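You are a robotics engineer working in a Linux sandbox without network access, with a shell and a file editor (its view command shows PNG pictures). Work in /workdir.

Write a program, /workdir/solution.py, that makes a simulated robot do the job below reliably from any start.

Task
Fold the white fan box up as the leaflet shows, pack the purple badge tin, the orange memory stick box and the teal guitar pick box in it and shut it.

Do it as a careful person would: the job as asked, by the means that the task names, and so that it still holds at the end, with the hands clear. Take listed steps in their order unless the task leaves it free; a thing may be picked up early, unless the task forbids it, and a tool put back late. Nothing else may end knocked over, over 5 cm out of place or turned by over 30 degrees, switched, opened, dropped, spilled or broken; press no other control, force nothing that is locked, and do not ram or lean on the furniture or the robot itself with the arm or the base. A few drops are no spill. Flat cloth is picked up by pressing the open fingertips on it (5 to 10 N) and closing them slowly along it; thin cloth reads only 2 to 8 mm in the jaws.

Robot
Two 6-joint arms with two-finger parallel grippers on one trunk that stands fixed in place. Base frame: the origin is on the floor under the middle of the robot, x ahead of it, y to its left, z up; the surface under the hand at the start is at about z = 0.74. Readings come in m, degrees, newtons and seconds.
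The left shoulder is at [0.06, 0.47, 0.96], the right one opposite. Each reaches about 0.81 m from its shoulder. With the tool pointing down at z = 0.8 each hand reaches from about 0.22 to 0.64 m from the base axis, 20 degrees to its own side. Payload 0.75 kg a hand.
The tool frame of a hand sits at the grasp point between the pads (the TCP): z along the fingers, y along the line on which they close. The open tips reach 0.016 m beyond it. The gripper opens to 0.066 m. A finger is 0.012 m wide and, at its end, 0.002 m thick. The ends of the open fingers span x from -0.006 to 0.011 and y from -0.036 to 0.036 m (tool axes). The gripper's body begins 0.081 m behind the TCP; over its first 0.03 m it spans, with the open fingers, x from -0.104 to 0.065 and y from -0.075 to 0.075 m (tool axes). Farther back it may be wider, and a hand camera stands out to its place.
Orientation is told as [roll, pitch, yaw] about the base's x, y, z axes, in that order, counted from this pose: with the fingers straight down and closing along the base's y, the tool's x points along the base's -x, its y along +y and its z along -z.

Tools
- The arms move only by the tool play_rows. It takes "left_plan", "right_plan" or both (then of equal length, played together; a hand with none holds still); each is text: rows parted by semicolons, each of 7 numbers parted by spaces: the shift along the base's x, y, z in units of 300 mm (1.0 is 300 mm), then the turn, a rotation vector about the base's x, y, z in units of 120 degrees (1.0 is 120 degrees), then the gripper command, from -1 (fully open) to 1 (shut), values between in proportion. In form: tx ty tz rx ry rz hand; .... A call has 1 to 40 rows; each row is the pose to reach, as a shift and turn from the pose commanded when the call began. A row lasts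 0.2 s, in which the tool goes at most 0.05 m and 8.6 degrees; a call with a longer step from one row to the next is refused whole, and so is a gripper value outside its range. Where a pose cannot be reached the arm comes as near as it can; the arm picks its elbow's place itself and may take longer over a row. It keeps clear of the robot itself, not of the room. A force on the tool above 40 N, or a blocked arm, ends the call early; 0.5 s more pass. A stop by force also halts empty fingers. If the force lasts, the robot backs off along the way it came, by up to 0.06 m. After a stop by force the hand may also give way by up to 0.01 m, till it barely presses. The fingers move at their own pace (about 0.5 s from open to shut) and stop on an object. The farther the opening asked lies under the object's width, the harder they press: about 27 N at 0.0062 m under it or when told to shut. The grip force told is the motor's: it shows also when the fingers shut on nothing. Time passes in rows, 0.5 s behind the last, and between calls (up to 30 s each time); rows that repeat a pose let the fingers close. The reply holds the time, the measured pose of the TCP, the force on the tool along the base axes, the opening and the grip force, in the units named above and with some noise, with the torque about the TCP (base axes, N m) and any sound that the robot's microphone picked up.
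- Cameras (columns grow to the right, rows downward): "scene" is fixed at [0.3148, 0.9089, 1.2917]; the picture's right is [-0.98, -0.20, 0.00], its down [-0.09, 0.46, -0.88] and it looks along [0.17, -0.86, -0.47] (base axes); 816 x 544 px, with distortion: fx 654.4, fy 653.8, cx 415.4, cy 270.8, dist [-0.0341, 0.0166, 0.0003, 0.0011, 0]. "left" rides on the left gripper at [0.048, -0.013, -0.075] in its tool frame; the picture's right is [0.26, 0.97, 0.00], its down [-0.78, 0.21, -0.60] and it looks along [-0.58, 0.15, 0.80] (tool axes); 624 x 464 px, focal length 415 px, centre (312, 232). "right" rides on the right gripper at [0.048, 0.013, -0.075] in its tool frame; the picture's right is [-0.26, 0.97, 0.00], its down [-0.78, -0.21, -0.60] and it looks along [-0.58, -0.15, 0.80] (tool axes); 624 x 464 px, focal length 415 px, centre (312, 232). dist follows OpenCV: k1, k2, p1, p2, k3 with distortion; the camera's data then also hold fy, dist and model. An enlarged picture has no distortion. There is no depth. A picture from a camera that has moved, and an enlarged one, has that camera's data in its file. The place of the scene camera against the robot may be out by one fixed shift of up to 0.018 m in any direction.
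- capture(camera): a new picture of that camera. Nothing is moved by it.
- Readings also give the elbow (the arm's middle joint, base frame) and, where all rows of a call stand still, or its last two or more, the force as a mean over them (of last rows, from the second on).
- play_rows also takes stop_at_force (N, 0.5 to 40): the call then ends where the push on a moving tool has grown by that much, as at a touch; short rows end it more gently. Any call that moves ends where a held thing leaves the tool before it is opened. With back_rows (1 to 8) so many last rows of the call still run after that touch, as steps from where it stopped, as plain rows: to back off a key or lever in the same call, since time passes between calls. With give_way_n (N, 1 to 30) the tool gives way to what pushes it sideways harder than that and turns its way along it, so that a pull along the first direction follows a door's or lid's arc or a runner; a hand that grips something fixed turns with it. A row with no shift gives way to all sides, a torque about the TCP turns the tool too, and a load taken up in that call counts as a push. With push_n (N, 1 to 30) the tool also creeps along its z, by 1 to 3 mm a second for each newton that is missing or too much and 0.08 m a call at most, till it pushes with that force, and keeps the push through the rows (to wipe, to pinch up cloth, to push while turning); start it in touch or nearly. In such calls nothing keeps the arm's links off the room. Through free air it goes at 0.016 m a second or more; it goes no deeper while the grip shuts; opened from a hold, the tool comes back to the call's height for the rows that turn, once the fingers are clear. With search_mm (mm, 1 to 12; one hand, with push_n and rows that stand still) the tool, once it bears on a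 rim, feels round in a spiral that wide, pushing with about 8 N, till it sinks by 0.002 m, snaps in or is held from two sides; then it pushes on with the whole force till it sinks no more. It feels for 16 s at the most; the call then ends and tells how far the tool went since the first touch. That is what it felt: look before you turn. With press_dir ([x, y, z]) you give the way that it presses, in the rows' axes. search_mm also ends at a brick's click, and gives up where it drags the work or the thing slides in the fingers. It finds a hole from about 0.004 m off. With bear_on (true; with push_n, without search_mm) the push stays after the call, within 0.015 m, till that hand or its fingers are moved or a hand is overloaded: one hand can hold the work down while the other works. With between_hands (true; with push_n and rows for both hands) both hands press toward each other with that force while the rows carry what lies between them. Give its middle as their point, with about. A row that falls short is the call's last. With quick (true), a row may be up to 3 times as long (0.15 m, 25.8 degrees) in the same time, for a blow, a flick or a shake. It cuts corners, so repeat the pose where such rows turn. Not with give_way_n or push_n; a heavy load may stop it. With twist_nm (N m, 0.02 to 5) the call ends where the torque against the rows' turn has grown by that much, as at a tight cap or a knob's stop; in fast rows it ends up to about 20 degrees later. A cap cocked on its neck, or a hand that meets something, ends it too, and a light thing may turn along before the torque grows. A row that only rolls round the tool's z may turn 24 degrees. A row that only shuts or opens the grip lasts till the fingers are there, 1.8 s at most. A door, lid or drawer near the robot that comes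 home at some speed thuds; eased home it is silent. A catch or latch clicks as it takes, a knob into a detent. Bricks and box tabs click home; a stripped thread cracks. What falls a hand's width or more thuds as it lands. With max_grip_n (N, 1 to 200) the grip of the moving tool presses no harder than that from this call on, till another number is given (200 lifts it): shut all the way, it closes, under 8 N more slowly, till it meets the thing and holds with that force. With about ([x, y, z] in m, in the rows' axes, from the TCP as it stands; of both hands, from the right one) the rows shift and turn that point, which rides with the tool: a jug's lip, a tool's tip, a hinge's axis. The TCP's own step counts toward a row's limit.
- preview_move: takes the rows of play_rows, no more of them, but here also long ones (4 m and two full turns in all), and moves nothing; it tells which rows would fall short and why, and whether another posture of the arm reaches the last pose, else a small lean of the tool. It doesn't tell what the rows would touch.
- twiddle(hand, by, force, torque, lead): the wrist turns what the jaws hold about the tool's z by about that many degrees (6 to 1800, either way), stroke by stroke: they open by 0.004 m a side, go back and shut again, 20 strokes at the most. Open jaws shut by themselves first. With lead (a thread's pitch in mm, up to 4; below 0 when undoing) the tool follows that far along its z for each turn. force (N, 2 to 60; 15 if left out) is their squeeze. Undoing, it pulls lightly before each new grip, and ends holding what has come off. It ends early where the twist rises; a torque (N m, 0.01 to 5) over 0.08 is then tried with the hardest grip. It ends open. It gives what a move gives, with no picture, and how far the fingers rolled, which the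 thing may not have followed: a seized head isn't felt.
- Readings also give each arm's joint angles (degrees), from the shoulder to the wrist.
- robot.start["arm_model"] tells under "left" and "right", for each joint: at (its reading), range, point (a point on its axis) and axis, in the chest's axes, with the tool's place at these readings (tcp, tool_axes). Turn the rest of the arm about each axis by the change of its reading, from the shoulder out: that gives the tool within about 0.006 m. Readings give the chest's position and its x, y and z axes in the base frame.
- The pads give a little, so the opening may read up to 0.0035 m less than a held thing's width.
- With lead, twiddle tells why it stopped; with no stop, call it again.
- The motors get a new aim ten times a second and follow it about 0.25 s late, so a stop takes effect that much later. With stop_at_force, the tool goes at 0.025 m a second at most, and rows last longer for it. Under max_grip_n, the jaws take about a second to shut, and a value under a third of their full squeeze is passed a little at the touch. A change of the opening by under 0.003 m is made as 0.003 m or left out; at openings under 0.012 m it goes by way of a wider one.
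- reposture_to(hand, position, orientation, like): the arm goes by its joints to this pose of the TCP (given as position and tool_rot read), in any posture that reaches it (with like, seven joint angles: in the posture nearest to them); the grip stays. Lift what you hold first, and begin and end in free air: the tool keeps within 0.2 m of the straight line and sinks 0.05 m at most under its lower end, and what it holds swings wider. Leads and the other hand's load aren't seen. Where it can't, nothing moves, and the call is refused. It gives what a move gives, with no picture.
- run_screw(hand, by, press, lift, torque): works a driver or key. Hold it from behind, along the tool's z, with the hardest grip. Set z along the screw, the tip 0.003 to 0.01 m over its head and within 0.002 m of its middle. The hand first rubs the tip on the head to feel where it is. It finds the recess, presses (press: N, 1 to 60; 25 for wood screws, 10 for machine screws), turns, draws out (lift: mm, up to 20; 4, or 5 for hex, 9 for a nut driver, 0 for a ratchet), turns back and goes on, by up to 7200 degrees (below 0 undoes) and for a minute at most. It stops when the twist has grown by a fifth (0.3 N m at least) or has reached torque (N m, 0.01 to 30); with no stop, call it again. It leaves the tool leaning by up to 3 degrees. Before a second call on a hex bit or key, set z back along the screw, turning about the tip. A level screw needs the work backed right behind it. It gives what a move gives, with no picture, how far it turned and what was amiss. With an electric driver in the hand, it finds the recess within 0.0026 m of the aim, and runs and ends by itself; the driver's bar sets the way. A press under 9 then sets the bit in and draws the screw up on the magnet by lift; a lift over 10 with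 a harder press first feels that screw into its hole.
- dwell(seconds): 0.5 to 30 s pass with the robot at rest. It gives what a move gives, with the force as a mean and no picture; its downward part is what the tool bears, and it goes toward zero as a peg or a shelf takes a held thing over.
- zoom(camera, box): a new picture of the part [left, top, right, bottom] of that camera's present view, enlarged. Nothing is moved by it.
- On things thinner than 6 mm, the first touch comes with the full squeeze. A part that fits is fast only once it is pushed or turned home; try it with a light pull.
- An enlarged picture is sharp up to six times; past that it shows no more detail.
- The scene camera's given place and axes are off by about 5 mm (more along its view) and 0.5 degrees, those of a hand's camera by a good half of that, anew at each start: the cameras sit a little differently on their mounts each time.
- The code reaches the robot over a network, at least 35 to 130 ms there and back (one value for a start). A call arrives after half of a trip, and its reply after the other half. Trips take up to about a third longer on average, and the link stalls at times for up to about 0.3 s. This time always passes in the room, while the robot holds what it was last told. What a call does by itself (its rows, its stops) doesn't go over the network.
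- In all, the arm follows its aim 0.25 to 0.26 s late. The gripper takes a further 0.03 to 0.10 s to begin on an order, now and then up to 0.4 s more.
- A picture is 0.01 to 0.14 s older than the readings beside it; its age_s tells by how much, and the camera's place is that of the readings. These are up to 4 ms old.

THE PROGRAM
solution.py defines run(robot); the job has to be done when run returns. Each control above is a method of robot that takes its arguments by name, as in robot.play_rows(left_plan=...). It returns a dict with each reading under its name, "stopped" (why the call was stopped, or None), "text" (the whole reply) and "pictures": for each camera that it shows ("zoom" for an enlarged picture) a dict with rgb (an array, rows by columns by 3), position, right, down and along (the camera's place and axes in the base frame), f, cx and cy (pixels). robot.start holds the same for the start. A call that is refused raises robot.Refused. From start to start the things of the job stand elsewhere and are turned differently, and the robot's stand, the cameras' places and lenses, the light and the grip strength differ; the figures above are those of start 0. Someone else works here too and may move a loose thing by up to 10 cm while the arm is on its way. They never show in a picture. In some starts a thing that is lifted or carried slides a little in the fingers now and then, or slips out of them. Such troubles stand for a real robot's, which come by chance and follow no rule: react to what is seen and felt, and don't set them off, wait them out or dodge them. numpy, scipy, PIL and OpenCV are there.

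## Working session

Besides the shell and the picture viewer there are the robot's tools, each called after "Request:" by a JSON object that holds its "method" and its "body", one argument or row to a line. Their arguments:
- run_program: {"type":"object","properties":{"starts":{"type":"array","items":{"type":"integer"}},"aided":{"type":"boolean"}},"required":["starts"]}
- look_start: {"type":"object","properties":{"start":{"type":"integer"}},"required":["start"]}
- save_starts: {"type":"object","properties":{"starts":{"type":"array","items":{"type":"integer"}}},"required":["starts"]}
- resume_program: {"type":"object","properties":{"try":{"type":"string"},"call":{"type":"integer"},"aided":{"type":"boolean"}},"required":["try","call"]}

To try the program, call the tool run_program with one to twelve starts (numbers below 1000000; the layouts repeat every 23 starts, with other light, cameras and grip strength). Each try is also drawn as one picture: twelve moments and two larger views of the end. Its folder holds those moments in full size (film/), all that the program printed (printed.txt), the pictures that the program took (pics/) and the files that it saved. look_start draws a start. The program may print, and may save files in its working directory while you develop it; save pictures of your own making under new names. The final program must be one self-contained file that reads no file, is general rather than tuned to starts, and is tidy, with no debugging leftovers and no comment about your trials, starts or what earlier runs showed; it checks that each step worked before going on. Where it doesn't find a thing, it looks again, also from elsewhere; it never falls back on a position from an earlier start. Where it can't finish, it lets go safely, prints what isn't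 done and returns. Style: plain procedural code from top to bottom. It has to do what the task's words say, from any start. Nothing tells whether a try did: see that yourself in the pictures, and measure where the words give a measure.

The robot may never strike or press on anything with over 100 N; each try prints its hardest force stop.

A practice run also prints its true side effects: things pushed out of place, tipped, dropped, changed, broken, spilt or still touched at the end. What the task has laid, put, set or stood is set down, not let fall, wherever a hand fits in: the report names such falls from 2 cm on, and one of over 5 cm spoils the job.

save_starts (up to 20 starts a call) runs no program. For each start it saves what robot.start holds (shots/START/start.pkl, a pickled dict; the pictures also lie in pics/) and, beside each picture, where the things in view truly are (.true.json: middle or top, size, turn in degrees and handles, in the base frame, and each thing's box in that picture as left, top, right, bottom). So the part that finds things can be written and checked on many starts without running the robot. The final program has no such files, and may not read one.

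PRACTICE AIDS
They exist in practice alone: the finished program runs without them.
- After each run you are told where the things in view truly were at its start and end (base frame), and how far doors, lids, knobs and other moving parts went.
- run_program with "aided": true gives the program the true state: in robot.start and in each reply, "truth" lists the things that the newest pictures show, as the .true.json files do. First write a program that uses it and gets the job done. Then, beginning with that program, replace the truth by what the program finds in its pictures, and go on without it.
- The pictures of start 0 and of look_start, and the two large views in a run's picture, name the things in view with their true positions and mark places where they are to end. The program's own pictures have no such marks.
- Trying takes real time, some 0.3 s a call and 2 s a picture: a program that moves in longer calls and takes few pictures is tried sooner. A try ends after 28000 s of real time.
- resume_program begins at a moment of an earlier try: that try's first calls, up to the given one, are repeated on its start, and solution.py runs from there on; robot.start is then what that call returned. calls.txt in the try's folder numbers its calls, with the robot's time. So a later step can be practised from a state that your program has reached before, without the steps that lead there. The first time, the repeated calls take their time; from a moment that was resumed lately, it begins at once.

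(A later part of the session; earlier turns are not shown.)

```bash
cd /workdir && cat src/c_cal.py
```

```text
# ---------------------------------------------------------------- looking

ON_TABLE = np.array([1, 1, .01, .002, .002, 6])
MOUNT_DOUBT = [.003] * 3 + [.005] * 3


def place(x, y, yaw):
    return pose([x, y, TABLE - .0005], rot(UP, yaw))


def park(h):
    travel(h, postures(h, pose([.3, .35 if h == 'left' else -.35, 1.05], DOWN))[0], OPEN)


def viewing_posture(h, target, distance, tilt, towards, spin):
    """Joint angles with which the hand's camera looks at a point from this far, tilted towards a heading."""
    R = rot([-sin(towards), cos(towards), 0], -tilt) @ rot(UP, spin) @ DOWN
    ray = unit([-.45, .1 if h == 'left' else -.1, .9])
    T = pose(target - R @ (np.array([.048, 0, -.075]) + ray * distance), R)
    if T[2, 3] < TABLE + .09 or (R @ ray)[2] > -.6:
        return None
    return next((q for q in postures(h, T) if q[4] > 0 and abs(q[3]) < 80 and joint_room(h, q) > 5), None)


def overview(h, target, distance=.27, aside=0):
    """A picture of the hand's camera from above a point, taken with its wrist turned as little as possible, or by aside."""
    for tilt in (0, 15, 30, 45):
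        options = [viewing_posture(h, target, distance, tilt, heading(target - shoulder(h)), spin) for spin in range(0, 360, 15)]
        options = [q for q in options if q is not None]
        if options:
            travel(h, min(options, key=lambda q: np.abs(q - ARM[h]['q'] - [0, 0, 0, 0, 0, aside]).sum()), OPEN)
            return look(h)
    raise Stuck('the %s camera gets no view' % h)


def find_blank():
    """Search the table for the flat blank: with the scene camera, and failing that with the left hand's."""
    for spot in (None, (.42, .2), (.42, .4), (.42, 0)):
        BOX.update(pose=place(*(spot or (.42, .2)), 0), angles=dict.fromkeys(PANELS, 0.0))
        view = look_from_afar(BOX['pose'][:3, 3], .55) if spot is None else overview('left', BOX['pose'][:3, 3], .42)
        view['slack'] = 12
        score = search(view, .27, 180)
        share = fit([view], {'box': ON_TABLE * .01}, (20, 14, 10, 6, 4, 2, 1.5))['share']
        print('blank', spot, score, share)  # DEV
        if score > .76 and share > .6:
            return
    raise Stuck('the flat box was not found')


def calibration_postures(h, area, count):
    """Very different postures in which the hand's camera sees this stretch of the blank."""
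    rng = np.random.default_rng(1)
    options = [viewing_posture(h, apply(BOX['pose'], [rng.uniform(-.06, .06), rng.uniform(*area), 0]), rng.uniform(.22, .36),
                               rng.uniform(0, 45), rng.uniform(0, 360), rng.uniform(0, 360)) for _ in range(600)]
    options = [q for q in options if q is not None]
    if len(options) < count:
        raise Stuck('the %s camera gets no view' % h)
    chosen = [min(options, key=lambda q: np.abs(q - ARM[h]['q']).sum())]
    while len(chosen) < count:
        chosen.append(max(options, key=lambda q: min(np.linalg.norm((q - c) * [2, 1, 1, 1.5, 1.5, .7]) for c in chosen)))
    return chosen


def calibrate(h, area, count=8):
    """Look at the card from several postures and work out the arm's joint offsets and its camera's place.
    The left arm's first joint is taken as true; the right arm is fitted to the box as the left has seen it."""
    chosen, believed, views = calibration_postures(h, area, count), BOX['pose'], []
    while chosen:
        travel(h, chosen.pop(int(np.argmin([np.abs(q - ARM[h]['q']).max() for q in chosen]))), OPEN, .08)
        views.append(look(h))
    doubt = np.array([.01 if h == 'left' else 1.5, .8, .8, 2.5, 1.5, 2])
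    rng = np.random.default_rng(0)
    for attempt in range(12):
        offset = rng.normal(size=6) * doubt * (attempt > 0)
        ARM[h].update(q=ARM[h]['q'] - ARM[h]['offset'] + offset, offset=offset)
        SEEN[h], BOX['pose'] = np.zeros(6), believed
        fit([dict(view) for view in views], {'box': ON_TABLE * (.02 if h == 'left' else .004), h + ' joints': 1.5 * doubt},
            (70, 60, 50, 40, 30, 22, 16, 12, 8))
        r = fit([dict(view) for view in views], {'box': ON_TABLE * .005, h + ' joints': doubt, h: MOUNT_DOUBT}, (8, 5, 3, 2, 1.5, 1, 1))
        print(h, '%.2f' % r['share'], ARM[h]['offset'], r['doubt'][h + ' joints'], SEEN[h] * 1000)  # DEV
        if r['share'] > .62:
            return
    BOX['pose'] = believed
    raise Moved


def calibrate_scene():
    """Work out how the scene camera sits, from the blank whose place is known."""
    known = BOX['pose']
    view = look_from_afar(apply(known, [0, .05, 0]), .32)
    search(view, .07, 4)
    SEEN['scene'] = np.r_[camera_pose(view)[:3, :3].T @ (known[:3, 3] - BOX['pose'][:3, 3]), 0, 0, 0]
    BOX['pose'] = known
    r = fit([view], {'scene': [.03] * 3 + [.01] * 3}, (20, 14, 10, 6, 4, 2, 1.5, 1))
    print('scene %.2f' % r['share'], SEEN['scene'] * 1000)  # DEV


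def survey(guesses=(), u=0.0, v=0.0, h='left'):
    """Look at the box around u, v with a hand's camera and the scene camera, and bring the model up to date.
    guesses lists the creases that may have changed, each with its least and greatest angle."""
    names, before = [name for name, _, _ in guesses], dict(BOX)
    bent = {name: 1.5 for name, angle in BOX['angles'].items() if angle and name not in names}
    for attempt in range(4):
        target = apply(BOX['pose'], [u, v, .02])
        views = [dict(overview(h, target, .27 + .05 * attempt, 70 * (attempt > 1)), slack=2),
                 dict(look_from_afar(target, .34 if attempt else .24), slack=5)]
        if attempt:
            search(views[attempt < 2], .14, 48)
        fit(views, {'box': ON_TABLE * .008}, (14, 10, 6), names)
        first = fit(views, {'box': ON_TABLE * .004, **bent}, (5, 4, 2.5, 1.5), names)['share']
        if first > .5:
            break
        print('LOST %.2f' % first)  # DEV
        BOX.update(before)
    else:
        raise Stuck('the box was lost from sight')
    scores = [sweep(views, *guess) for guess in guesses]
    r = fit(views, {'box': ON_TABLE * .002, **bent, **dict.fromkeys(names, 3)}, (3, 2, 1.5, 1))
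    compare('  sv %.2f %.2f %s' % (first, r['share'], np.round(scores)), names)  # DEV
    return views


def refresh(h):
    """Take the box's place from the hand's camera, close up."""
    before = BOX['pose']
    r = fit([look(h)], {'box': ON_TABLE * .004}, (8, 5, 3, 2, 1))
    print('r%.2f/%.0f' % (r['share'], 1000 * apart(before, BOX['pose'])[0]), end=' ')  # DEV
    if r['share'] < .3 and sum(r['wanted'].values()) > 25:
        BOX['pose'] = before
        if not BOX.get('confirmed'):
            raise Moved
```

```bash
cd /workdir && cat src/d_fold.py
```

```text
# ---------------------------------------------------------------- folding

EDGES = {'sideL': ('sideL', -131.7, 0), 'sideR': ('sideR', 131.7, 0), 'wingL': ('wingL', -119.2, 0), 'wingR': ('wingR', 119.2, 0),
         'inner': ('inner', 0, -164.3), 'front': ('top', 0, -121), 'tuck': ('tuck', 0, 278.7)}
HELD_BY_FRONT = ('sideL', 'sideR', 'front_earL', 'front_earR')
ROLL_LINE = -.035  # where along the box the left hand rolls the front wall
LID_LINE = -.025  # where along the box both hands work on the lid


def crease_frame(name, along=0.0):
    """On the underside of the parent panel at a crease: x towards the flap, y along the crease, z to the inside."""
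    parent, point, axis, _, _ = PANELS[name]
    y = -np.r_[axis, 0.0]
    place = np.r_[point, 0] / 1000 + np.abs(y) * along
    return BOX['pose'] @ panel_poses({**BOX['angles'], 'top': 0})[parent] @ pose(place, np.column_stack([np.cross(y, UP), y, UP]))


def across(x, z, lean, gap, side, finger=-1):
    """Tool pose in a crease frame, closing across the crease and leaning inwards, with the tip of the inner (-1)
    or outer (1) finger at x, z."""
    closing = np.array([cos(lean), 0, sin(lean)])
    R = axes([sin(lean), 0, -cos(lean)], side * closing)
    return pose(np.array([x, 0, z]) - finger * closing * gap / 2 - R @ [.0025, 0, TIP], R)


def path(h, frame, steps):
    """A plan through (pose in the frame, opening) steps."""
    plan = []
    for T, gap in steps:
        plan += line(h, [frame @ T], gap, .012, 7.5, plan[-1][0] if plan else None)
    return plan


def follow(h, frame, steps, **options):
    return play({h: path(h, frame, steps)}, **options)


def flap_gap(angle, length, anchor, lean):
    """Opening at which the outer finger touches a flap at this angle while the inner tip stands on its anchor."""
    turn = angle - lean
    to_hinge = np.array([anchor, -THICK / 2])
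    if turn > 90:
        return (THICK / 2 + to_hinge @ [sin(angle), -cos(angle)]) / sin(turn)
    edge = to_hinge + length * np.array([cos(angle), sin(angle)]) + THICK / 2 * np.array([sin(angle), -cos(angle)])
    return edge @ [cos(lean), sin(lean)] - .09 * max(edge @ [-sin(lean), cos(lean)], 0)


def pinch_plan(start, goal, length, anchor, most):
    """A list of (flap angle, lean, opening) for a pinch whose inner tip stands this far from the crease."""
    first = -2.5 if start < 8 else 0
    angles = np.linspace(start, goal, int((goal - start) / 4) + 2)
    leans = np.linspace(first, most, 200)
    steps, lean = [], first
    for a in angles:
        # The edge keeps its place on the pad while it is lifted by friction; later it slides on the leaning finger.
        up_pad = length * sin(a - leans) - anchor * sin(leans)
        held = length * sin(start - first) - anchor * sin(first)
        lean = max(lean, leans[np.abs(up_pad - held).argmin()] if a < 90 else 0, most * np.clip((a - 70) / 45, -1, 1))
        if lean >= most and a - lean < 47 and steps and steps[-1][1] >= most:
            break
        gap = flap_gap(a, length, anchor, lean)
        if a - lean > 90 and (anchor * cos(lean) < length * cos(180 - a + lean) + .002 or anchor * sin(lean) / sin(a - lean) < .016):
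            break
        steps.append((a, lean, gap))
    return [s for i, s in enumerate(steps) if s[0] < 30 or (len(steps) - i) % 2]


def flap(name):
    """How steep and how long a flap is, from its crease to the edge that the outer finger takes."""
    panel, u, v = EDGES[name]
    edge = apply(inv(crease_frame(name)) @ BOX['pose'] @ panel_poses(BOX['angles'])[panel], [u / 1000, v / 1000, THICK / 2])
    return np.degrees(np.arctan2(edge[2] - THICK / 2, edge[0])), np.hypot(edge[2] - THICK / 2, edge[0])


def pinch_entry(name):
    """For a flap as it stands: its angle and length, the inner tip's distance from the crease, how much farther out the hand
    has to come down, and from which height."""
    start, length = flap(name)
    anchor = min(OPEN - .006 - length * cos(start), length - .003)
    if name != 'front':
        return start, length, anchor, .003, .02 + length * sin(start)
    x, z = roof_point(*(BOX['angles'][k] for k in ('front', 'top', 'inner')), .0433)
    return start, length, anchor, max(x + .009 - OPEN + anchor, .005), z + .02


def pinch(h, name, goal, along=0.0, most=38):
    """One fingertip holds the card down beside the crease, the other lifts the flap and bends it towards this angle."""
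    start, length, anchor, wide, height = pinch_entry(name)
    steps = pinch_plan(start, goal, length, anchor, most)
    first, (_, lean, last) = steps[0][1], steps[-1]
    frame = crease_frame(name, along)
    i, q, room = choose(h, [[frame @ across(wide - anchor, z, a, g, side) for z, a, g in ((height, first, OPEN), (0, first, OPEN), (0, lean, last))]
                            for side in (1, -1)])
    side = (1, -1)[i]
    travel(h, q, OPEN)
    refresh(h)
    start, length, anchor, wide, height = pinch_entry(name)
    steps = pinch_plan(start, goal, length, anchor, most)
    first, low = steps[0][1], .011 + max(wide - anchor, 0) * np.tan(np.radians(min(start, 45)))
    follow(h, crease_frame(name, along), [(across(wide - anchor, z, first, OPEN, side), OPEN) for z in (height - .01, low)]
           + [(across(-anchor, .01, first, OPEN, side), OPEN)])
    refresh(h)
    frame = crease_frame(name, along)
    tip = lambda: (0, -side * opening(h) / 2, TIP)  # DEV
    push = -(15 if start < 15 else 12) * UP - 3 * frame[:3, 0]
    follow(h, frame, [(across(-anchor, z, first - .5, OPEN, side), OPEN) for z in (.008, .004, THICK, THICK)], push=-8 * UP)
    deep = .011 if start < 50 else .006
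    follow(h, frame, [(across(-anchor, THICK, first, steps[0][2], side), steps[0][2] - deep)] * 5,
           max_grip_n=10 if start < 50 else 30, push=push)
    felt = opening(h), STATE['reply'][h + '_grip_force']  # DEV
    if start < 50 and abs(opening(h) - steps[0][2]) < .007:
        anchor += opening(h) + .001 - steps[0][2]
        steps = pinch_plan(start, goal, length, anchor, most)
    way = [(across(-anchor, THICK, lean, gap, side), gap - np.interp(lean, (10, 35), (deep, .007 if start < 8 else .0045)))
           for a, lean, gap in steps]
    done = follow(h, frame, way[1:] + way[-1:], push=push)
    say('%s %.0f>%.0f rm%.0f an%.0f (%.0f/%.0f)' % (SHORT[name], start, steps[-1][0], room, anchor * 1000, felt[0] * 1000, felt[1]), h, tip())  # DEV
    here = inv(frame) @ tool(h)
    lean, x = np.degrees(np.arcsin(here[0, 2])), apply(here, [0, -side * opening(h) / 2, TIP])[0]
    _, eased, gap = next(s for s in steps if s[0] > .6 * (steps[-1][0] - 12) - 8 or s is steps[-1])
    eased, gap = min(eased, lean), max(gap + .002, opening(h))
    way = [(lean + (eased - lean) * t, opening(h) + (gap - opening(h)) * t) for t in np.r_[0, 0, np.linspace(0, 1, 8)]]
    follow(h, frame, [(across(x, THICK, a, g, side), g) for a, g in way], push=-5 * UP * done)
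    if name == 'front':
        follow(h, frame, [(across(x + dx, z, a, OPEN, side), OPEN) for dx, z, a in ((0, THICK, eased), (0, .014, 0), (.012, .02, 0), (.012, .085, 0))])
    else:
        move(h, [aim(h)] * 2 + [aim(h) @ pose([0, 0, -.012]), aim(h) @ pose([0, 0, -.06])], min(opening(h) + .008, OPEN))


def tilt_for(h, point):
    """How far the fingers have to point away from the shoulder to reach a place on the table."""
    return np.interp(np.hypot(*(point - shoulder(h))[:2]), (.53, .62, .7), (0, 18, 40))


def reaching(h, point, tilt=None, spin=0):
    """Tool pose with the fingertips at a point, tilted so that they point away from the shoulder."""
    R = rot(UP, heading(point - shoulder(h))) @ rot([0, 1, 0], -(tilt_for(h, point) if tilt is None else tilt)) @ rot(UP, spin) @ DOWN
    return pose(point - R @ [.0025, 0, TIP], R)


def drag(h, spot):
    """Draw the flat blank along under the fingertips until the middle of its floor is at this spot."""
    way = [reaching(h, p + THICK * UP) for p in np.linspace(BOX['pose'][:3, 3], spot, 4)]
    _, q, _ = choose(h, [[lifted(way[0], .05)] + way])
    travel(h, q, 0)
    move(h, [lifted(way[0], .012), lifted(way[0], .003)], step=.015)
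    move(h, way[:1] * 3 + way + way[-1:], step=.015, push=-7 * UP + 3 * unit(spot - BOX['pose'][:3, 3]))
    let_go(h)
    BOX['pose'] = pose(spot, BOX['pose'][:3, :3])


def nudged(turn):
    """Where the flat blank gets to when it is turned by a push on a wing."""
    return BOX['pose'] @ turn_about([0, -.105, 0], UP, turn)


def nudge(h, turn, height):
    """Turn the flat blank by pushing a wing's edge with the pad of one finger, this far clear of the table.
    False if the fingertip caught on the table."""
    s = np.sign(turn)

    def at(angle, side):
        edge = nudged(angle) @ pose([s * .1192, .19, height], rot(UP, 90 - 90 * s))
        tilt = tilt_for(h, edge[:3, 3]) * edge[:3, 1] @ unit(edge[:3, 3] - shoulder(h))
        return edge @ pose([0, 0, .004 * abs(sin(tilt))], rot([1, 0, 0], tilt)) @ across(0, 0, -8, OPEN, side, 1)
    angles = np.linspace(-3 * s, turn, 8)
    i, q, _ = choose(h, [[lifted(at(angles[0], side), .06)] + [at(a, side) for a in angles] for side in (1, -1)])
    travel(h, q, OPEN)
    refresh(h)
    way = [at(a, (1, -1)[i]) for a in angles]
    move(h, [lifted(way[0], .012), lifted(way[0], .004)] + way[:1] * 2, step=.012)
    free = move(h, way + way[-1:], step=.008, stop_at_force=24)
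    say('nudge', h)  # DEV
    move(h, [aim(h) @ pose([0, (1, -1)[i] * .004, -.008]), lifted(aim(h), .06)])
    BOX['pose'] = nudged(turn * free)
    return free


def carry(h, goal):
    """Take the box by a side wall and slide it to this pose."""
    start = BOX['pose']
    grips = [pose([s * .0865, 0, .023 + TIP], rot(UP, spin) @ DOWN) for s in (-1, 1) for spin in (90, -90)]
    i, q, room = choose(h, [[lifted(start @ G, .05)] + [between(start, goal, t) @ G for t in np.linspace(0, 1, 5)] for G in grips])
    travel(h, q, .04)
    refresh(h)
    start, G = BOX['pose'], grips[i]
    out = pose([np.sign(G[0, 3]) * .006, 0, 0])
    move(h, [start @ out @ G], .032, step=.015)
    move(h, [start @ G] * 3, 0, max_grip_n=25)
    move(h, [between(start, goal, t) @ G for t in np.linspace(0, 1, 5)[1:]], step=.015, turn=5)
    move(h, [goal @ out @ G] * 2, .028)
    move(h, [lifted(aim(h), .06)])
    BOX['pose'] = goal
    say('carried rm%.0f' % room, h)  # DEV


def hold(h, u, v, tilt, spin=0, newtons=10):
    """Press the card on the table with the fingertips, and keep pressing."""
    T = reaching(h, apply(BOX['pose'], [u, v, THICK]), tilt, spin)
    _, q, room = choose(h, [[lifted(T, .04), T]])
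    travel(h, q, .03)
    move(h, [lifted(T, .008), T], step=.01)
    move(h, [T] * 4, push=-newtons * UP)
    say('hold room %.0f' % room, h)  # DEV


def let_go(h):
    move(h, [aim(h)] * 2 + [lifted(aim(h), .05)])


def fold_ear(h, name, goal):
    """Take an ear between the fingers and turn it about its crease."""
    parent, point, _, outline, _ = PANELS[name]
    right, back = np.sign(outline[0][0]), np.sign(point[1])

    def at(angle, side, up=0.0):
        ear = BOX['pose'] @ panel_poses({**BOX['angles'], parent: 86, name: angle})[name]
        R = axes([-right, 0, 0], [0, 0, side])
        return ear @ pose(np.array([right * (.114 + up), point[1] / 1000 + back * .036, THICK / 2]) - R @ [.0025, 0, TIP], R)
    start = BOX['angles'][name]
    angles = np.linspace(start, goal, int((goal - start) / 10) + 2)
    i, q, room = choose(h, [[at(start, side, .04)] + [at(a, side) for a in angles] for side in (1, -1)])
    side = (1, -1)[i]
    travel(h, q, .03, .06)
    refresh(h)
    move(h, [at(start, side)], step=.012)
    move(h, [at(start, side)] * 3, 0, max_grip_n=200)

    move(h, [at(a, side) for a in angles] + [at(goal, side)], turn=8)

    rest = .6 * (goal - 12)
    move(h, [at(a, side) for a in np.linspace(goal, rest, 6)], turn=8)
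    move(h, [at(rest, side)] * 2 + [at(rest, side, .04)], .016)


def roof_point(front, top, inner, down):
    """In the front crease's frame: a point on the outside of the inner wall, this far from its crease."""
    def way(a):
        return np.array([cos(a), sin(a)])
    return (np.array([0, THICK / 2]) + .045 * way(front) + .007 * way(front + top) + down * way(front + top + inner)
            + THICK / 2 * way(front + top + inner - 90))


def roll_plan():
    """Two lists of (inner tip's x, z, lean, opening) in the front crease's frame. The inner fingertip pushes the wall up by
    the inner wall's root; then, with the outer finger backing the wall, it folds the inner wall over and slides down inside."""
    rest = np.array([BOX['angles'][k] for k in ('front', 'top', 'inner')])
    upright = np.array([89, rest[1] + 7, rest[2] + 7])
    tips = [roof_point(*(rest + (upright - rest) * [t, t ** .3, t ** .3]), .007) for t in np.linspace(0, 1, 8)]
    raising = [(x, z, -40, .023) for x, z in [tips[0] + [.01, .01]] + tips]
    rolling = [(x, z, lean, (THICK / 2 + .001 - x) / cos(lean)) for x, z, lean in (
        (-.0135, .048, -39), (-.0145, .045, -37), (-.0155, .041, -32), (-.017, .036, -24), (-.0185, .03, -14), (-.02, .024, -4), (-.021, .018, 5))]
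    return raising, rolling


def roll_front():
    """Roll the front wall over with the left hand, which ends with the double wall clamped between its fingers."""
    h, raising, rolling = 'left', *roll_plan()
    x, z, lean, gap = raising[0]
    frame = crease_frame('front', ROLL_LINE)
    _, q, room = choose(h, [[frame @ across(x + .015, z + .04, lean, gap, 1)] + [frame @ across(*s, 1) for s in (raising + rolling)[::2]]])
    travel(h, q, gap)
    refresh(h)
    frame = crease_frame('front', ROLL_LINE)
    tip = lambda: (0, -opening(h) / 2, TIP)  # DEV
    raising, rolling = ([(across(*s, 1), s[3]) for s in steps] for steps in roll_plan())
    follow(h, frame, raising[:1], max_grip_n=200)
    follow(h, frame, raising[1:], push=-2 * frame[:3, 0] - 2 * UP)
    follow(h, frame, rolling[:3], push=-1 * frame[:3, 0] - 6 * UP)
    follow(h, frame, rolling[3:], push=-1 * frame[:3, 0] - 2 * UP)
    say('roll rm%.0f' % room, h, tip())  # DEV
    follow(h, frame, [(across(.002, .02, 2, max(gap, .01), 1, 1), gap) for gap in np.r_[np.linspace(.022, .006, 8), 0, 0]])
    say('shut', h, tip())  # DEV
    BOX['angles'].update(dict.fromkeys(HELD_BY_FRONT, 89), front=90, top=60, inner=120)


def haul(goals):
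    """Slide the box, which the left hand holds, through these poses."""
    BOX['pose'] = BOX['pose'] @ pose([0, apply(inv(BOX['pose']) @ tool('left'), TIP * UP)[1] + .066, 0])
    held = inv(BOX['pose']) @ aim('left')
    way = [BOX['pose']] + goals
    move('left', [between(A, B, t) @ held for A, B in zip(way, way[1:]) for t in np.linspace(0, 1, 5)[1:]], step=.015, turn=5)
    BOX['pose'] = pose((tool('left')[:3, 3] - aim('left')[:3, 3]) * [1, 1, 0]) @ goals[-1]
    say('hauled', 'left')  # DEV


def unclamp():
    move('left', [aim('left')] * 3, .03)
    move('left', [aim('left')] * 2 + [lifted(aim('left'), .08)], .06)


def seat_tabs():
    """The right hand presses on top of the double wall while the left eases and tightens its clamp, till the tabs
    click into their slots. False if they do not."""
    def at(z, spin):
        point = apply(BOX['pose'], [.06, -.064, z])
        return reaching('right', point, tilt_for('right', point) + 3, spin)
    i, q, room = choose('right', [[at(.11, spin), at(.045, spin)] for spin in (90, -90)])
    spin = (90, -90)[i]
    travel('right', q, OPEN)
    with suppress(Moved):
        refresh('right')
    move('right', [at(z, spin) for z in (.1, .1, .1, .062, .056, .053)], 0, step=.012)
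    move('right', [at(.051, spin)] * 4, push=-6 * UP)
    move('right', [at(.0485, spin)] * 4, push=-17 * UP)
    say('top rm%.0f gap %.0f' % (room, 1000 * body_gap(joints('left'), joints('right'))), 'right')  # DEV
    height, seated = tool('right')[2, 3], False
    for _ in range(6):
        last = seated
        for gap in (.013, 0):
            grip('left', gap)
            seated |= 'click' in STATE['reply']['text'] or height - tool('right')[2, 3] > .002
            print('%.1f' % (1000 * (height - tool('right')[2, 3])), end=' ')  # DEV
        if last:
            break
    say('seated %s' % seated, 'right')  # DEV
    let_go('right')
    return seated


def bend_strip(h, anchor=.003):
    """Crease the narrow strip between front wall and inner wall: one fingertip stands in its crease, the other turns it up."""
    reach, height = roof_point(0, BOX['angles']['top'], BOX['angles']['inner'], .0433) - [.045, 0]
    wide = min(reach + anchor + .012, OPEN)
    frame = crease_frame('top')
    i, q, room = choose(h, [[frame @ across(-anchor, z, lean, gap, side) for z, lean, gap in ((height + .015, 0, wide), (0, 0, wide), (0, 45, .003))]
                            for side in (1, -1)])
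    side = (1, -1)[i]
    tip = lambda: (0, -side * opening(h) / 2, TIP)  # DEV
    travel(h, q, wide)
    refresh(h)
    follow(h, crease_frame('top'), [(across(-anchor - .002, .01, 0, wide, side), wide)])
    refresh(h)
    frame = crease_frame('top')
    push = -14 * UP - 6 * frame[:3, 0]
    follow(h, frame, [(across(-anchor, z, 0, wide, side), wide) for z in (.008, .004, THICK, THICK)], push=-8 * UP)
    follow(h, frame, [(across(-anchor, THICK, 0, gap, side), gap - .003) for gap in np.r_[np.linspace(wide, .012, 12), .012]], push=push, max_grip_n=18)
    for leans in ((0, 5, 10), (15, 20, 25, 30), (35, 40, 45, 45)):
        follow(h, frame, [(across(-anchor, THICK, lean, np.interp(lean, (0, 45), (.011, .005)), side), 0) for lean in leans], push=push,
               max_grip_n=18 if leans[0] < 10 else 200)
    say('strip rm%.0f' % room, h, tip())  # DEV
    follow(h, frame, [(across(-anchor - .001, THICK, lean, gap, side), gap) for lean, gap in ((45, .008), (38, .014), (30, .02), (20, .026), (10, .032), (5, .036))], push=-4 * UP)
    move(h, [aim(h)] * 2 + [aim(h) @ pose([0, 0, -.07])])


def from_front(x, z, gap=0):
    """In the back crease's frame: the right hand's pose with its upper fingertip at x, z, and its opening."""
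    return across(x, z, 38, gap, -1, 1), gap


def steady():
    """Hold the box with the right hand: one fingertip on top of the front wall, the other before it.
    Returns how the box as the right hand sees it is shifted from where the left hand sees it."""
    way = [from_front(-.1335, z, .008) for z in (.1, .058, .053, .049)]
    _, q, room = choose('right', [[crease_frame('back', LID_LINE) @ T for T, _ in way]])
    travel('right', q, OPEN)
    known = BOX['pose']
    refresh('right')
    frame, shift = crease_frame('back', LID_LINE), BOX['pose'] @ inv(known)
    BOX['pose'] = known
    follow('right', frame, way[:1] * 3 + way[1:])
    follow('right', frame, way[-1:] * 4, push=-8 * UP + .5 * frame[:3, 0])
    say('steady rm%.0f' % room, 'right')  # DEV
    return shift


def lift_poses(goal, side, up=0.0):
    bent = BOX['angles']['tuck']
    tuck = BOX['pose'] @ panel_poses({**BOX['angles'], 'back': goal * .6, 'lid': goal * .4, 'tuck': bent - goal * .15})['tuck']
    return tuck @ pose([.04, .262 + up, THICK / 2], axes([0, -1, 0], [0, 0, side])) @ pose([-.0025, 0, -TIP])


def lift_lid(goal=88):
    """Take the lid up by its tuck, so that it stays raised and a finger gets behind it."""
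    h, at = 'left', lift_poses
    angles = np.linspace(BOX['angles']['back'] + BOX['angles']['lid'], goal, 8)
    i, q, room = choose(h, [[at(angles[0], side, .04)] + [at(a, side) for a in angles] for side in (1, -1)])
    side = (1, -1)[i]
    travel(h, q, .03, .07)
    refresh(h)
    move(h, [at(angles[0], side)], step=.012)
    move(h, [at(angles[0], side)] * 3, 0, max_grip_n=200)
    move(h, [at(a, side) for a in angles] + [at(goal, side)], step=.02)
    say('lifted rm%.0f gap %.0f' % (room, 1000 * body_gap(joints('left'), joints('right'))), h)  # DEV
    rest = .6 * (goal - 24)
    move(h, [at(a, side) for a in np.linspace(goal, rest, 5)], step=.02)
    move(h, [at(rest, side)] * 2 + [at(rest, side, .04)], .024)
    BOX['angles'].update(back=.6 * rest, lid=.4 * rest)


def on_lid(back, lid, down, tuck=None):
    """In the back crease's frame: a point on the outside of the lid, or of the tuck, this far from the crease between them."""
    def way(a):
        return np.array([cos(a), sin(a)])
    corner = np.array([0, THICK / 2]) + .0452 * way(back) + .1281 * way(back + lid)
    slope = back + lid + (tuck or 0)
    return corner + (down if tuck else -down) * way(slope) + THICK / 2 * way(slope - 90)


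def from_behind(lid, side, clear=0.0):
    """The left hand's pose and opening with one fingertip on the lid and the other behind the upright back wall."""
    x, z = on_lid(90, lid, .074)
    return across(x, z, -np.degrees(np.arccos((THICK / 2 + clear - x) / .062)), .062, side), .062


def raising_plan(side):
    """The upper fingertip gets under the lid's end, pushes the lid upright, slides down it and presses the back wall home."""
    tips = []
    for back, lid in np.linspace((BOX['angles']['back'], BOX['angles']['lid']), (66, 24), 5):
        steep = max(back + lid, 60)
        tips.append(on_lid(back, lid, 0) - .02 * np.array([cos(steep), sin(steep)]))
    tips = [tips[0] + [.04, .007], tips[0] + [.008, -.006]] + tips + [on_lid(68, 24, .05), on_lid(70, 25, .074), on_lid(80, 35, .074)]
    return [(across(*tip, -55, .062, side), .062) for tip in tips] + [from_behind(lid, side, .005) for lid in (44, 50)]


def insist(h, push):
    """Press harder, until the hand is as low as it is meant to be. Returns the push that this takes."""
    for _ in range(4):
        high = tool(h)[2, 3] - aim(h)[2, 3]
        if high < .0012 or push[2] < -12:
            break
        push = push - 600 * min(high, .005) * UP
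        move(h, [aim(h)] * 3, push=push)
    return push


def shut_lid(shift):
    """The left hand folds the lid over and backs the rear wall; the right turns the tuck in and guides it behind the front wall."""
    frame = crease_frame('back', LID_LINE)
    back, front_frame = frame[:3, 0], shift @ frame
    i, q, room = choose('left', [[frame @ T for T, _ in raising_plan(side) + [from_behind(90, side)]] for side in (1, -1)])
    side = (1, -1)[i]
    tip = lambda: (0, -side * opening('left') / 2, TIP)  # DEV
    travel('left', ik('left', lifted(fk('left', q), .06), q), .062, .16)
    follow('left', frame, raising_plan(side), max_grip_n=200)
    say('lid rm%.0f side %d' % (room, side), 'left', tip())  # DEV
    follow('right', front_frame, [from_front(*p) for p in (
        (-.1335, .05, .016), (-.1335, .053, .016), (-.136, .06, .016), (-.156, .058, .016), (-.156, .04, 0), (-.145, .036, 0))])
    say('off', 'right')  # DEV
    push = -2 * UP - back
    follow('left', frame, [from_behind(lid, side, clear) for lid, clear in ((55, .004), (60, .002), (63, 0), (63, 0))], push=push)
    push = insist('left', push)
    say('lid %.1f' % push[2], 'left', tip())  # DEV
    bent = BOX['angles']['tuck']
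    x, z = on_lid(90, 63, .023, bent)
    follow('right', front_frame, [from_front(*p) for p in ((-.162, .045), (x - .03, z), (x - .01, z + .01))])
    say('at tuck', 'right')  # DEV
    follow('right', front_frame, [from_front(*on_lid(90, 63, .023, a)) for a in np.linspace(bent, 108, 7)], push=2 * back)
    say('turned', 'right')  # DEV
    lids = np.r_[np.linspace(63, 79, 8), 79]
    tips = [on_lid(90, lid, np.interp(lid, (75, 79), (.023, .016)), np.interp(lid, (70, 79), (108, 102))) for lid in lids]
    play({'left': path('left', frame, [from_behind(lid, side) for lid in lids]),
          'right': path('right', front_frame, [from_front(*p) for p in tips])}, push={'left': push, 'right': 3 * back})
    push = insist('left', push)
    say('in', 'right'); say('%.1f' % push[2], 'left', tip())  # DEV
    follow('right', front_frame, [from_front(*p) for p in ((-.13, .057), (-.147, .063), (-.16, .1))])
    say('out', 'left', tip())  # DEV
    follow('left', frame, [from_behind(lid, side, .003) for lid in (82, 85, 87, 87)], push=-2 * UP, stop_at_force=18)
    say('down', 'left', tip())  # DEV
    follow('left', frame, [(pose([x, 0, z]) @ from_behind(87, side)[0], .062) for x, z in ((.003, .004), (.01, .015), (.01, .08))])
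    BOX['angles'].update(back=89, lid=87, tuck=92)


def press_lid():
    """Press the lid home near its front edge. Returns how high over the table the fingertips came to rest."""
    def at(z, spin):
        return BOX['pose'] @ pose([0, -.04, z + TIP], rot(UP, spin) @ DOWN)
    spins = (0, 180)
    i, q, _ = choose('left', [[at(.1, spin), at(.047, spin)] for spin in spins])
    travel('left', q, .05)
    move('left', [at(z, spins[i]) for z in (.07, .05, .048, .048)], step=.006, push=-5 * UP, stop_at_force=22)
    height = apply(tool('left'), TIP * UP)[2] - TABLE
    say('pressed', 'left')  # DEV
    let_go('left')
    return height
```

```bash
cd /workdir && cat src/e_goods.py
```

```text
# ---------------------------------------------------------------- the goods
# A good's frame: origin in the middle of its underside, x along its length.

GOODS = {'badge tin': (.05, .05, .018), 'memory stick box': (.07, .032, .017), 'pick box': (.052, .038, .017)}
BOARD = .009
# Each good's place u, v in the box, the heading of the fingers there (0: closing along v) and the turns of the grasps that suit it
SLOTS = {'badge tin': (-.027, -.012, 90, range(0, 360, 30)), 'memory stick box': (0, .039, 0, (0, 180)),
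         'pick box': (.032, -.012, 90, (0, 180))}


def solid(name):
    """Corner points of a good."""
    length, width, height = GOODS[name]
    if length == width:
        return np.array([(width / 2 * cos(a), width / 2 * sin(a), z) for a in range(0, 360, 10) for z in (0, height)])
    return corners((-length / 2, length / 2), (-width / 2, width / 2), (0, height))


def colours(view):
    """Masks of what has the colour of each good, of the board and of the table."""
    r, g, b = np.log(cv2.GaussianBlur(view['rgb'].astype(np.float32), (0, 0), 1) + 12).transpose(2, 0, 1)
    red, blue = r - g, b - g
    return {'badge tin': (blue > .27) & (blue > red + .05), 'memory stick box': (red > .55) & (blue < -.2) & (r > 4.3),
            'pick box': (red < -.38) & (np.abs(blue) < .17), 'board': (red > .1) & (blue < -.05),
            'table': (red > -.42) & (red + blue < -.12) & (red < .05) & (blue > -.45)}


def on_plane(view, px, z):
    C = view_pose(view)
    rays = pixel_rays(view, C, np.asarray(px, float))
    return C[:3, 3] + rays * ((z - C[2, 3]) / np.minimum(rays[:, 2], -.05))[:, None]


def fit_outline(view, name, px, z):
    """Pose of a good, resting at height z, whose outline matches the hull of these pixels; and the misfit in mm.
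    Its sides may be too dark to show their colour."""
    C = view_pose(view)
    ways = np.array([(cos(a), sin(a)) for a in range(0, 360, 10)])
    extreme = px[(px @ ways.T).argmax(0)]
    blocked = cv2.dilate(np.pad(view['hidden'][1:-1, 1:-1], 1, constant_values=1), np.ones((7, 7), np.uint8))
    whole = blocked[extreme[:, 1], extreme[:, 0]] == 0
    middle = on_plane(view, [extreme.mean(0)], z + .012)[0]
    per_mm = view['f'] / project(view, C, middle[None])[1][0] / 1000

    def at(x):
        return pose([middle[0] + x[0] / 1000, middle[1] + x[1] / 1000, z], rot(UP, x[2]))

    def misfit(x):
        model = project(view, C, apply(at(x), solid(name)))[0] @ ways.T
        seen, top, sides = (extreme * ways).sum(1) + .5, model[1::2].max(0), model.max(0)
        return np.r_[(np.maximum(seen - sides, 0) + whole * np.minimum(seen - top, 0)) / per_mm, x[:2] * .02]
    best = min((least_squares(misfit, [0, 0, yaw], loss='soft_l1', max_nfev=25) for yaw in (1, 46, 91, 136)), key=lambda r: r.cost)
    return at(best.x), np.sqrt((best.fun ** 2).sum() / whole.sum()) if whole.mean() > .4 else np.inf


def locate(view, name):
    """The pose of a good in this picture, or None."""
    masks = colours(view)
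    mask = cv2.morphologyEx((masks[name] & (view['hidden'] == 0)).astype(np.uint8), cv2.MORPH_OPEN, np.ones((2, 2), np.uint8))
    reach = int(.012 * view['f'] / (view_pose(view)[2, 3] - TABLE - .02))
    _, labels, stats, _ = cv2.connectedComponentsWithStats(cv2.dilate(mask, np.ones((reach, reach), np.uint8)))
    for label in 1 + np.argsort(-stats[1:, cv2.CC_STAT_AREA])[:4]:
        px = np.argwhere((labels == label) & (mask > 0))[:, ::-1]
        x, y, _ = on_plane(view, [px.mean(0)], TABLE + .02)[0]
        if len(px) < 150 or not (.2 < x < .8 and abs(y) < .7):
            continue
        hull = cv2.fillConvexPoly(np.zeros_like(mask), cv2.convexHull(px.astype(np.int32)), 1)
        around = (cv2.dilate(hull, np.ones((2 * reach, 2 * reach), np.uint8)) > hull) & (view['hidden'] == 0)
        on_board = masks['board'][around].sum() > .5 * around.sum()
        T, misfit = fit_outline(view, name, px, TABLE + (THICK if on_card([x, y, TABLE]) else BOARD * on_board))
        print('m%.1f' % misfit, end=' ')  # DEV
        if misfit < 4:
            return T
    return None


def on_card(point):
    u, v, _ = apply(inv(BOX['pose']), point)
    return abs(u) < .085 and -.06 < v < .27


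def find_good(name, last=None):
    """Look for a good where it was last seen, then over the rest of the table."""
    spots = [(.42, -.13), (.4, .1), (.42, -.28), (.37, .33), (.55, -.1), (.55, .15), (.33, -.1)]
    for aside in (0, 70):
        for spot in ([] if last is None else [last[:2, 3]]) + spots:
            h = 'left' if spot[1] > .05 else 'right'
            make_way(h)
            T = locate(overview(h, np.r_[spot, TABLE + .01], .25 if isinstance(spot, np.ndarray) else .34, aside), name)
            if T is not None:
                good_error(name, T)  # DEV
                return T
    raise Stuck('the %s was not found' % name)


def make_way(h):
    """Park the other hand, if it is near the middle."""
    other = HANDS[h == 'left']
    if abs(aim(other)[1, 3]) < .33 or aim(other)[2, 3] < .95:
        park(other)


def grasp(turn, tilt, sway=0):
    """Tool pose in a good's frame; at turn 0 the fingers close across its width."""
    R = rot(UP, turn) @ rot([1, 0, 0], sway) @ rot([0, 1, 0], tilt) @ DOWN
    return pose([0, 0, .0055 + .004 * abs(sin(tilt)) + .01 * abs(sin(sway))] - R @ [.0025, 0, TIP], R)


def easiest(h, options):
    """Of a dict of tool poses, the joint room and key of the one that the arm takes most easily."""
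    rated = [(min(joint_room(h, q), joint_room(h, ik(h, lifted(T, .07), q)), 15), np.abs(q - ARM[h]['q']).max(), key)
             for key, T in options.items() for q in postures(h, T) if q[4] > 0]
    return max(rated, default=(-99, 0, None), key=lambda r: r[0] - r[1] / 60)[::2]


def plan_packing(name, T):
    """The grasp with which the left hand takes a good and, in the box frame, the tool pose in which it sets it down; or None."""
    u, v, closing, turns = SLOTS[name]
    room, turn = easiest('left', {turn: T @ grasp(turn, 0) for turn in turns})
    slots = {spin: pose([u, v, THICK]) @ grasp(spin, 0) for spin in (closing, closing + 180)}
    return (grasp(turn, 0), slots[easiest('left', {spin: BOX['pose'] @ S for spin, S in slots.items()})[1]]) if room > 3 else None


def free_spot():
    """A bare spot of the table that both hands reach."""
    make_way('left')
    view = overview('left', np.array([.34, .09, TABLE]), .33)
    bare = np.pad(colours(view)['table'] & (view['hidden'] == 0), 1)
    disc = np.array([(r * cos(a), r * sin(a), 0) for r in (.012, .028, .046) for a in range(0, 360, 12)])
    spots = [np.array([x, y, TABLE]) for x in np.arange(.3, .41, .02) for y in np.arange(0, .2, .015)]
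    for spot in sorted(spots, key=lambda p: np.linalg.norm(p - shoulder('right'))):
        px = np.clip(project(view, view_pose(view), spot + disc)[0] + 1.5, 0, np.array(bare.shape[::-1]) - 1).astype(int)
        if np.hypot(*(spot - shoulder('left'))[:2]) < .53 and bare[px[:, 1], px[:, 0]].mean() > .97:
            return spot
    raise Stuck('there is no bare spot between the hands')


def plan_relay(name, T, spot):
    """The hand and grasp that take a good from where it lies, and the tool pose in which they set it on this spot."""
    length, width, _ = GOODS[name]
    turns = range(0, 360, 30 if length == width else 90 if length < .055 else 180)
    for sway, steepest in ((0, 25), (0, 33), (8, 33), (15, 33), (15, 41)):
        rated = []
        for h in HANDS:
            for tilt in (t for t in (0, 15, -15, 25, -25, 33, -33, 41, -41) if abs(t) <= steepest):
                goals = {spin: pose(spot) @ grasp(spin, tilt) for spin in range(0, 360, 20)}
                here, turn = easiest(h, {(turn, s): T @ grasp(turn, tilt, s) for turn in turns for s in {sway, -sway}})
                there, spin = easiest(h, goals)
                if min(here, there) > 2:
                    rated.append((min(here, there) - abs(tilt), h, grasp(turn[0], tilt, turn[1]), goals[spin]))
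        if rated:
            return max(rated, key=lambda r: r[0])[1:]
    raise Stuck('the %s is out of reach' % name)


def take(h, name, T, G):
    """Pick a good up with this grasp. Returns the tool pose in which it was taken, or None if the hand is empty."""
    make_way(h)
    travel(h, choose(h, [[T @ G @ pose([0, 0, -.06]), T @ G]])[1], OPEN, .06)
    seen = locate(look(h), name)
    if seen is None or apart(seen, T)[0] > .03:
        return None
    good_error(name, seen)  # DEV
    length, width, _ = GOODS[name]
    turn = (heading((inv(T) @ seen)[:, 0]) + 90) % 180 - 90
    if abs(turn) > 25 and length != width:
        return None
    T = pose(seen[:3, 3], T[:3, :3] @ rot(UP, turn * (length != width)))
    across_it = length if abs(G[0, 1]) > .7 else width
    move(h, [T @ G @ pose([0, 0, -.035]), T @ G @ pose([0, 0, -.018]), T @ G], min(across_it + .022, OPEN), step=.012)
    settle(h, .0015)
    move(h, [T @ G] * 7, 0, max_grip_n=10)
    say('took %s' % name, h)  # DEV
    if abs(opening(h) + .001 - across_it) > .006:
        release(h)
        return None
    ARM[h]['load'] = [apply(inv(G), solid(name) * [1.15, 1.15, 1])]
    move(h, [lifted(T @ G, .02), lifted(T @ G, .06)], step=.015)
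    return T @ G


def release(h):
    move(h, [aim(h)] * 3, min(opening(h) + .009, OPEN))
    move(h, [aim(h) @ pose([0, 0, -.025]), lifted(aim(h), .07)], step=.015)
    ARM[h]['load'] = []


def go_over(h, T):
    travel(h, choose(h, [[lifted(T, .06), T]])[1], clear=.06)


def set_down(h, T):
    """Lower what the hand holds, if it is still there, until the tool is at this pose, and let go."""
    if opening(h) > .02:
        move(h, [lifted(T, .02), lifted(T, .005)], step=.012)
        settle(h, .0015)
        move(h, [T] * 3, push=-1.5 * UP)
        say('set', h)  # DEV
    release(h)


def is_packed(name, T):
    u, v, _ = apply(inv(BOX['pose']) @ T, solid(name)).T
    return np.abs(u).max() < .068 and v.min() > -.047 and v.max() < .063
```

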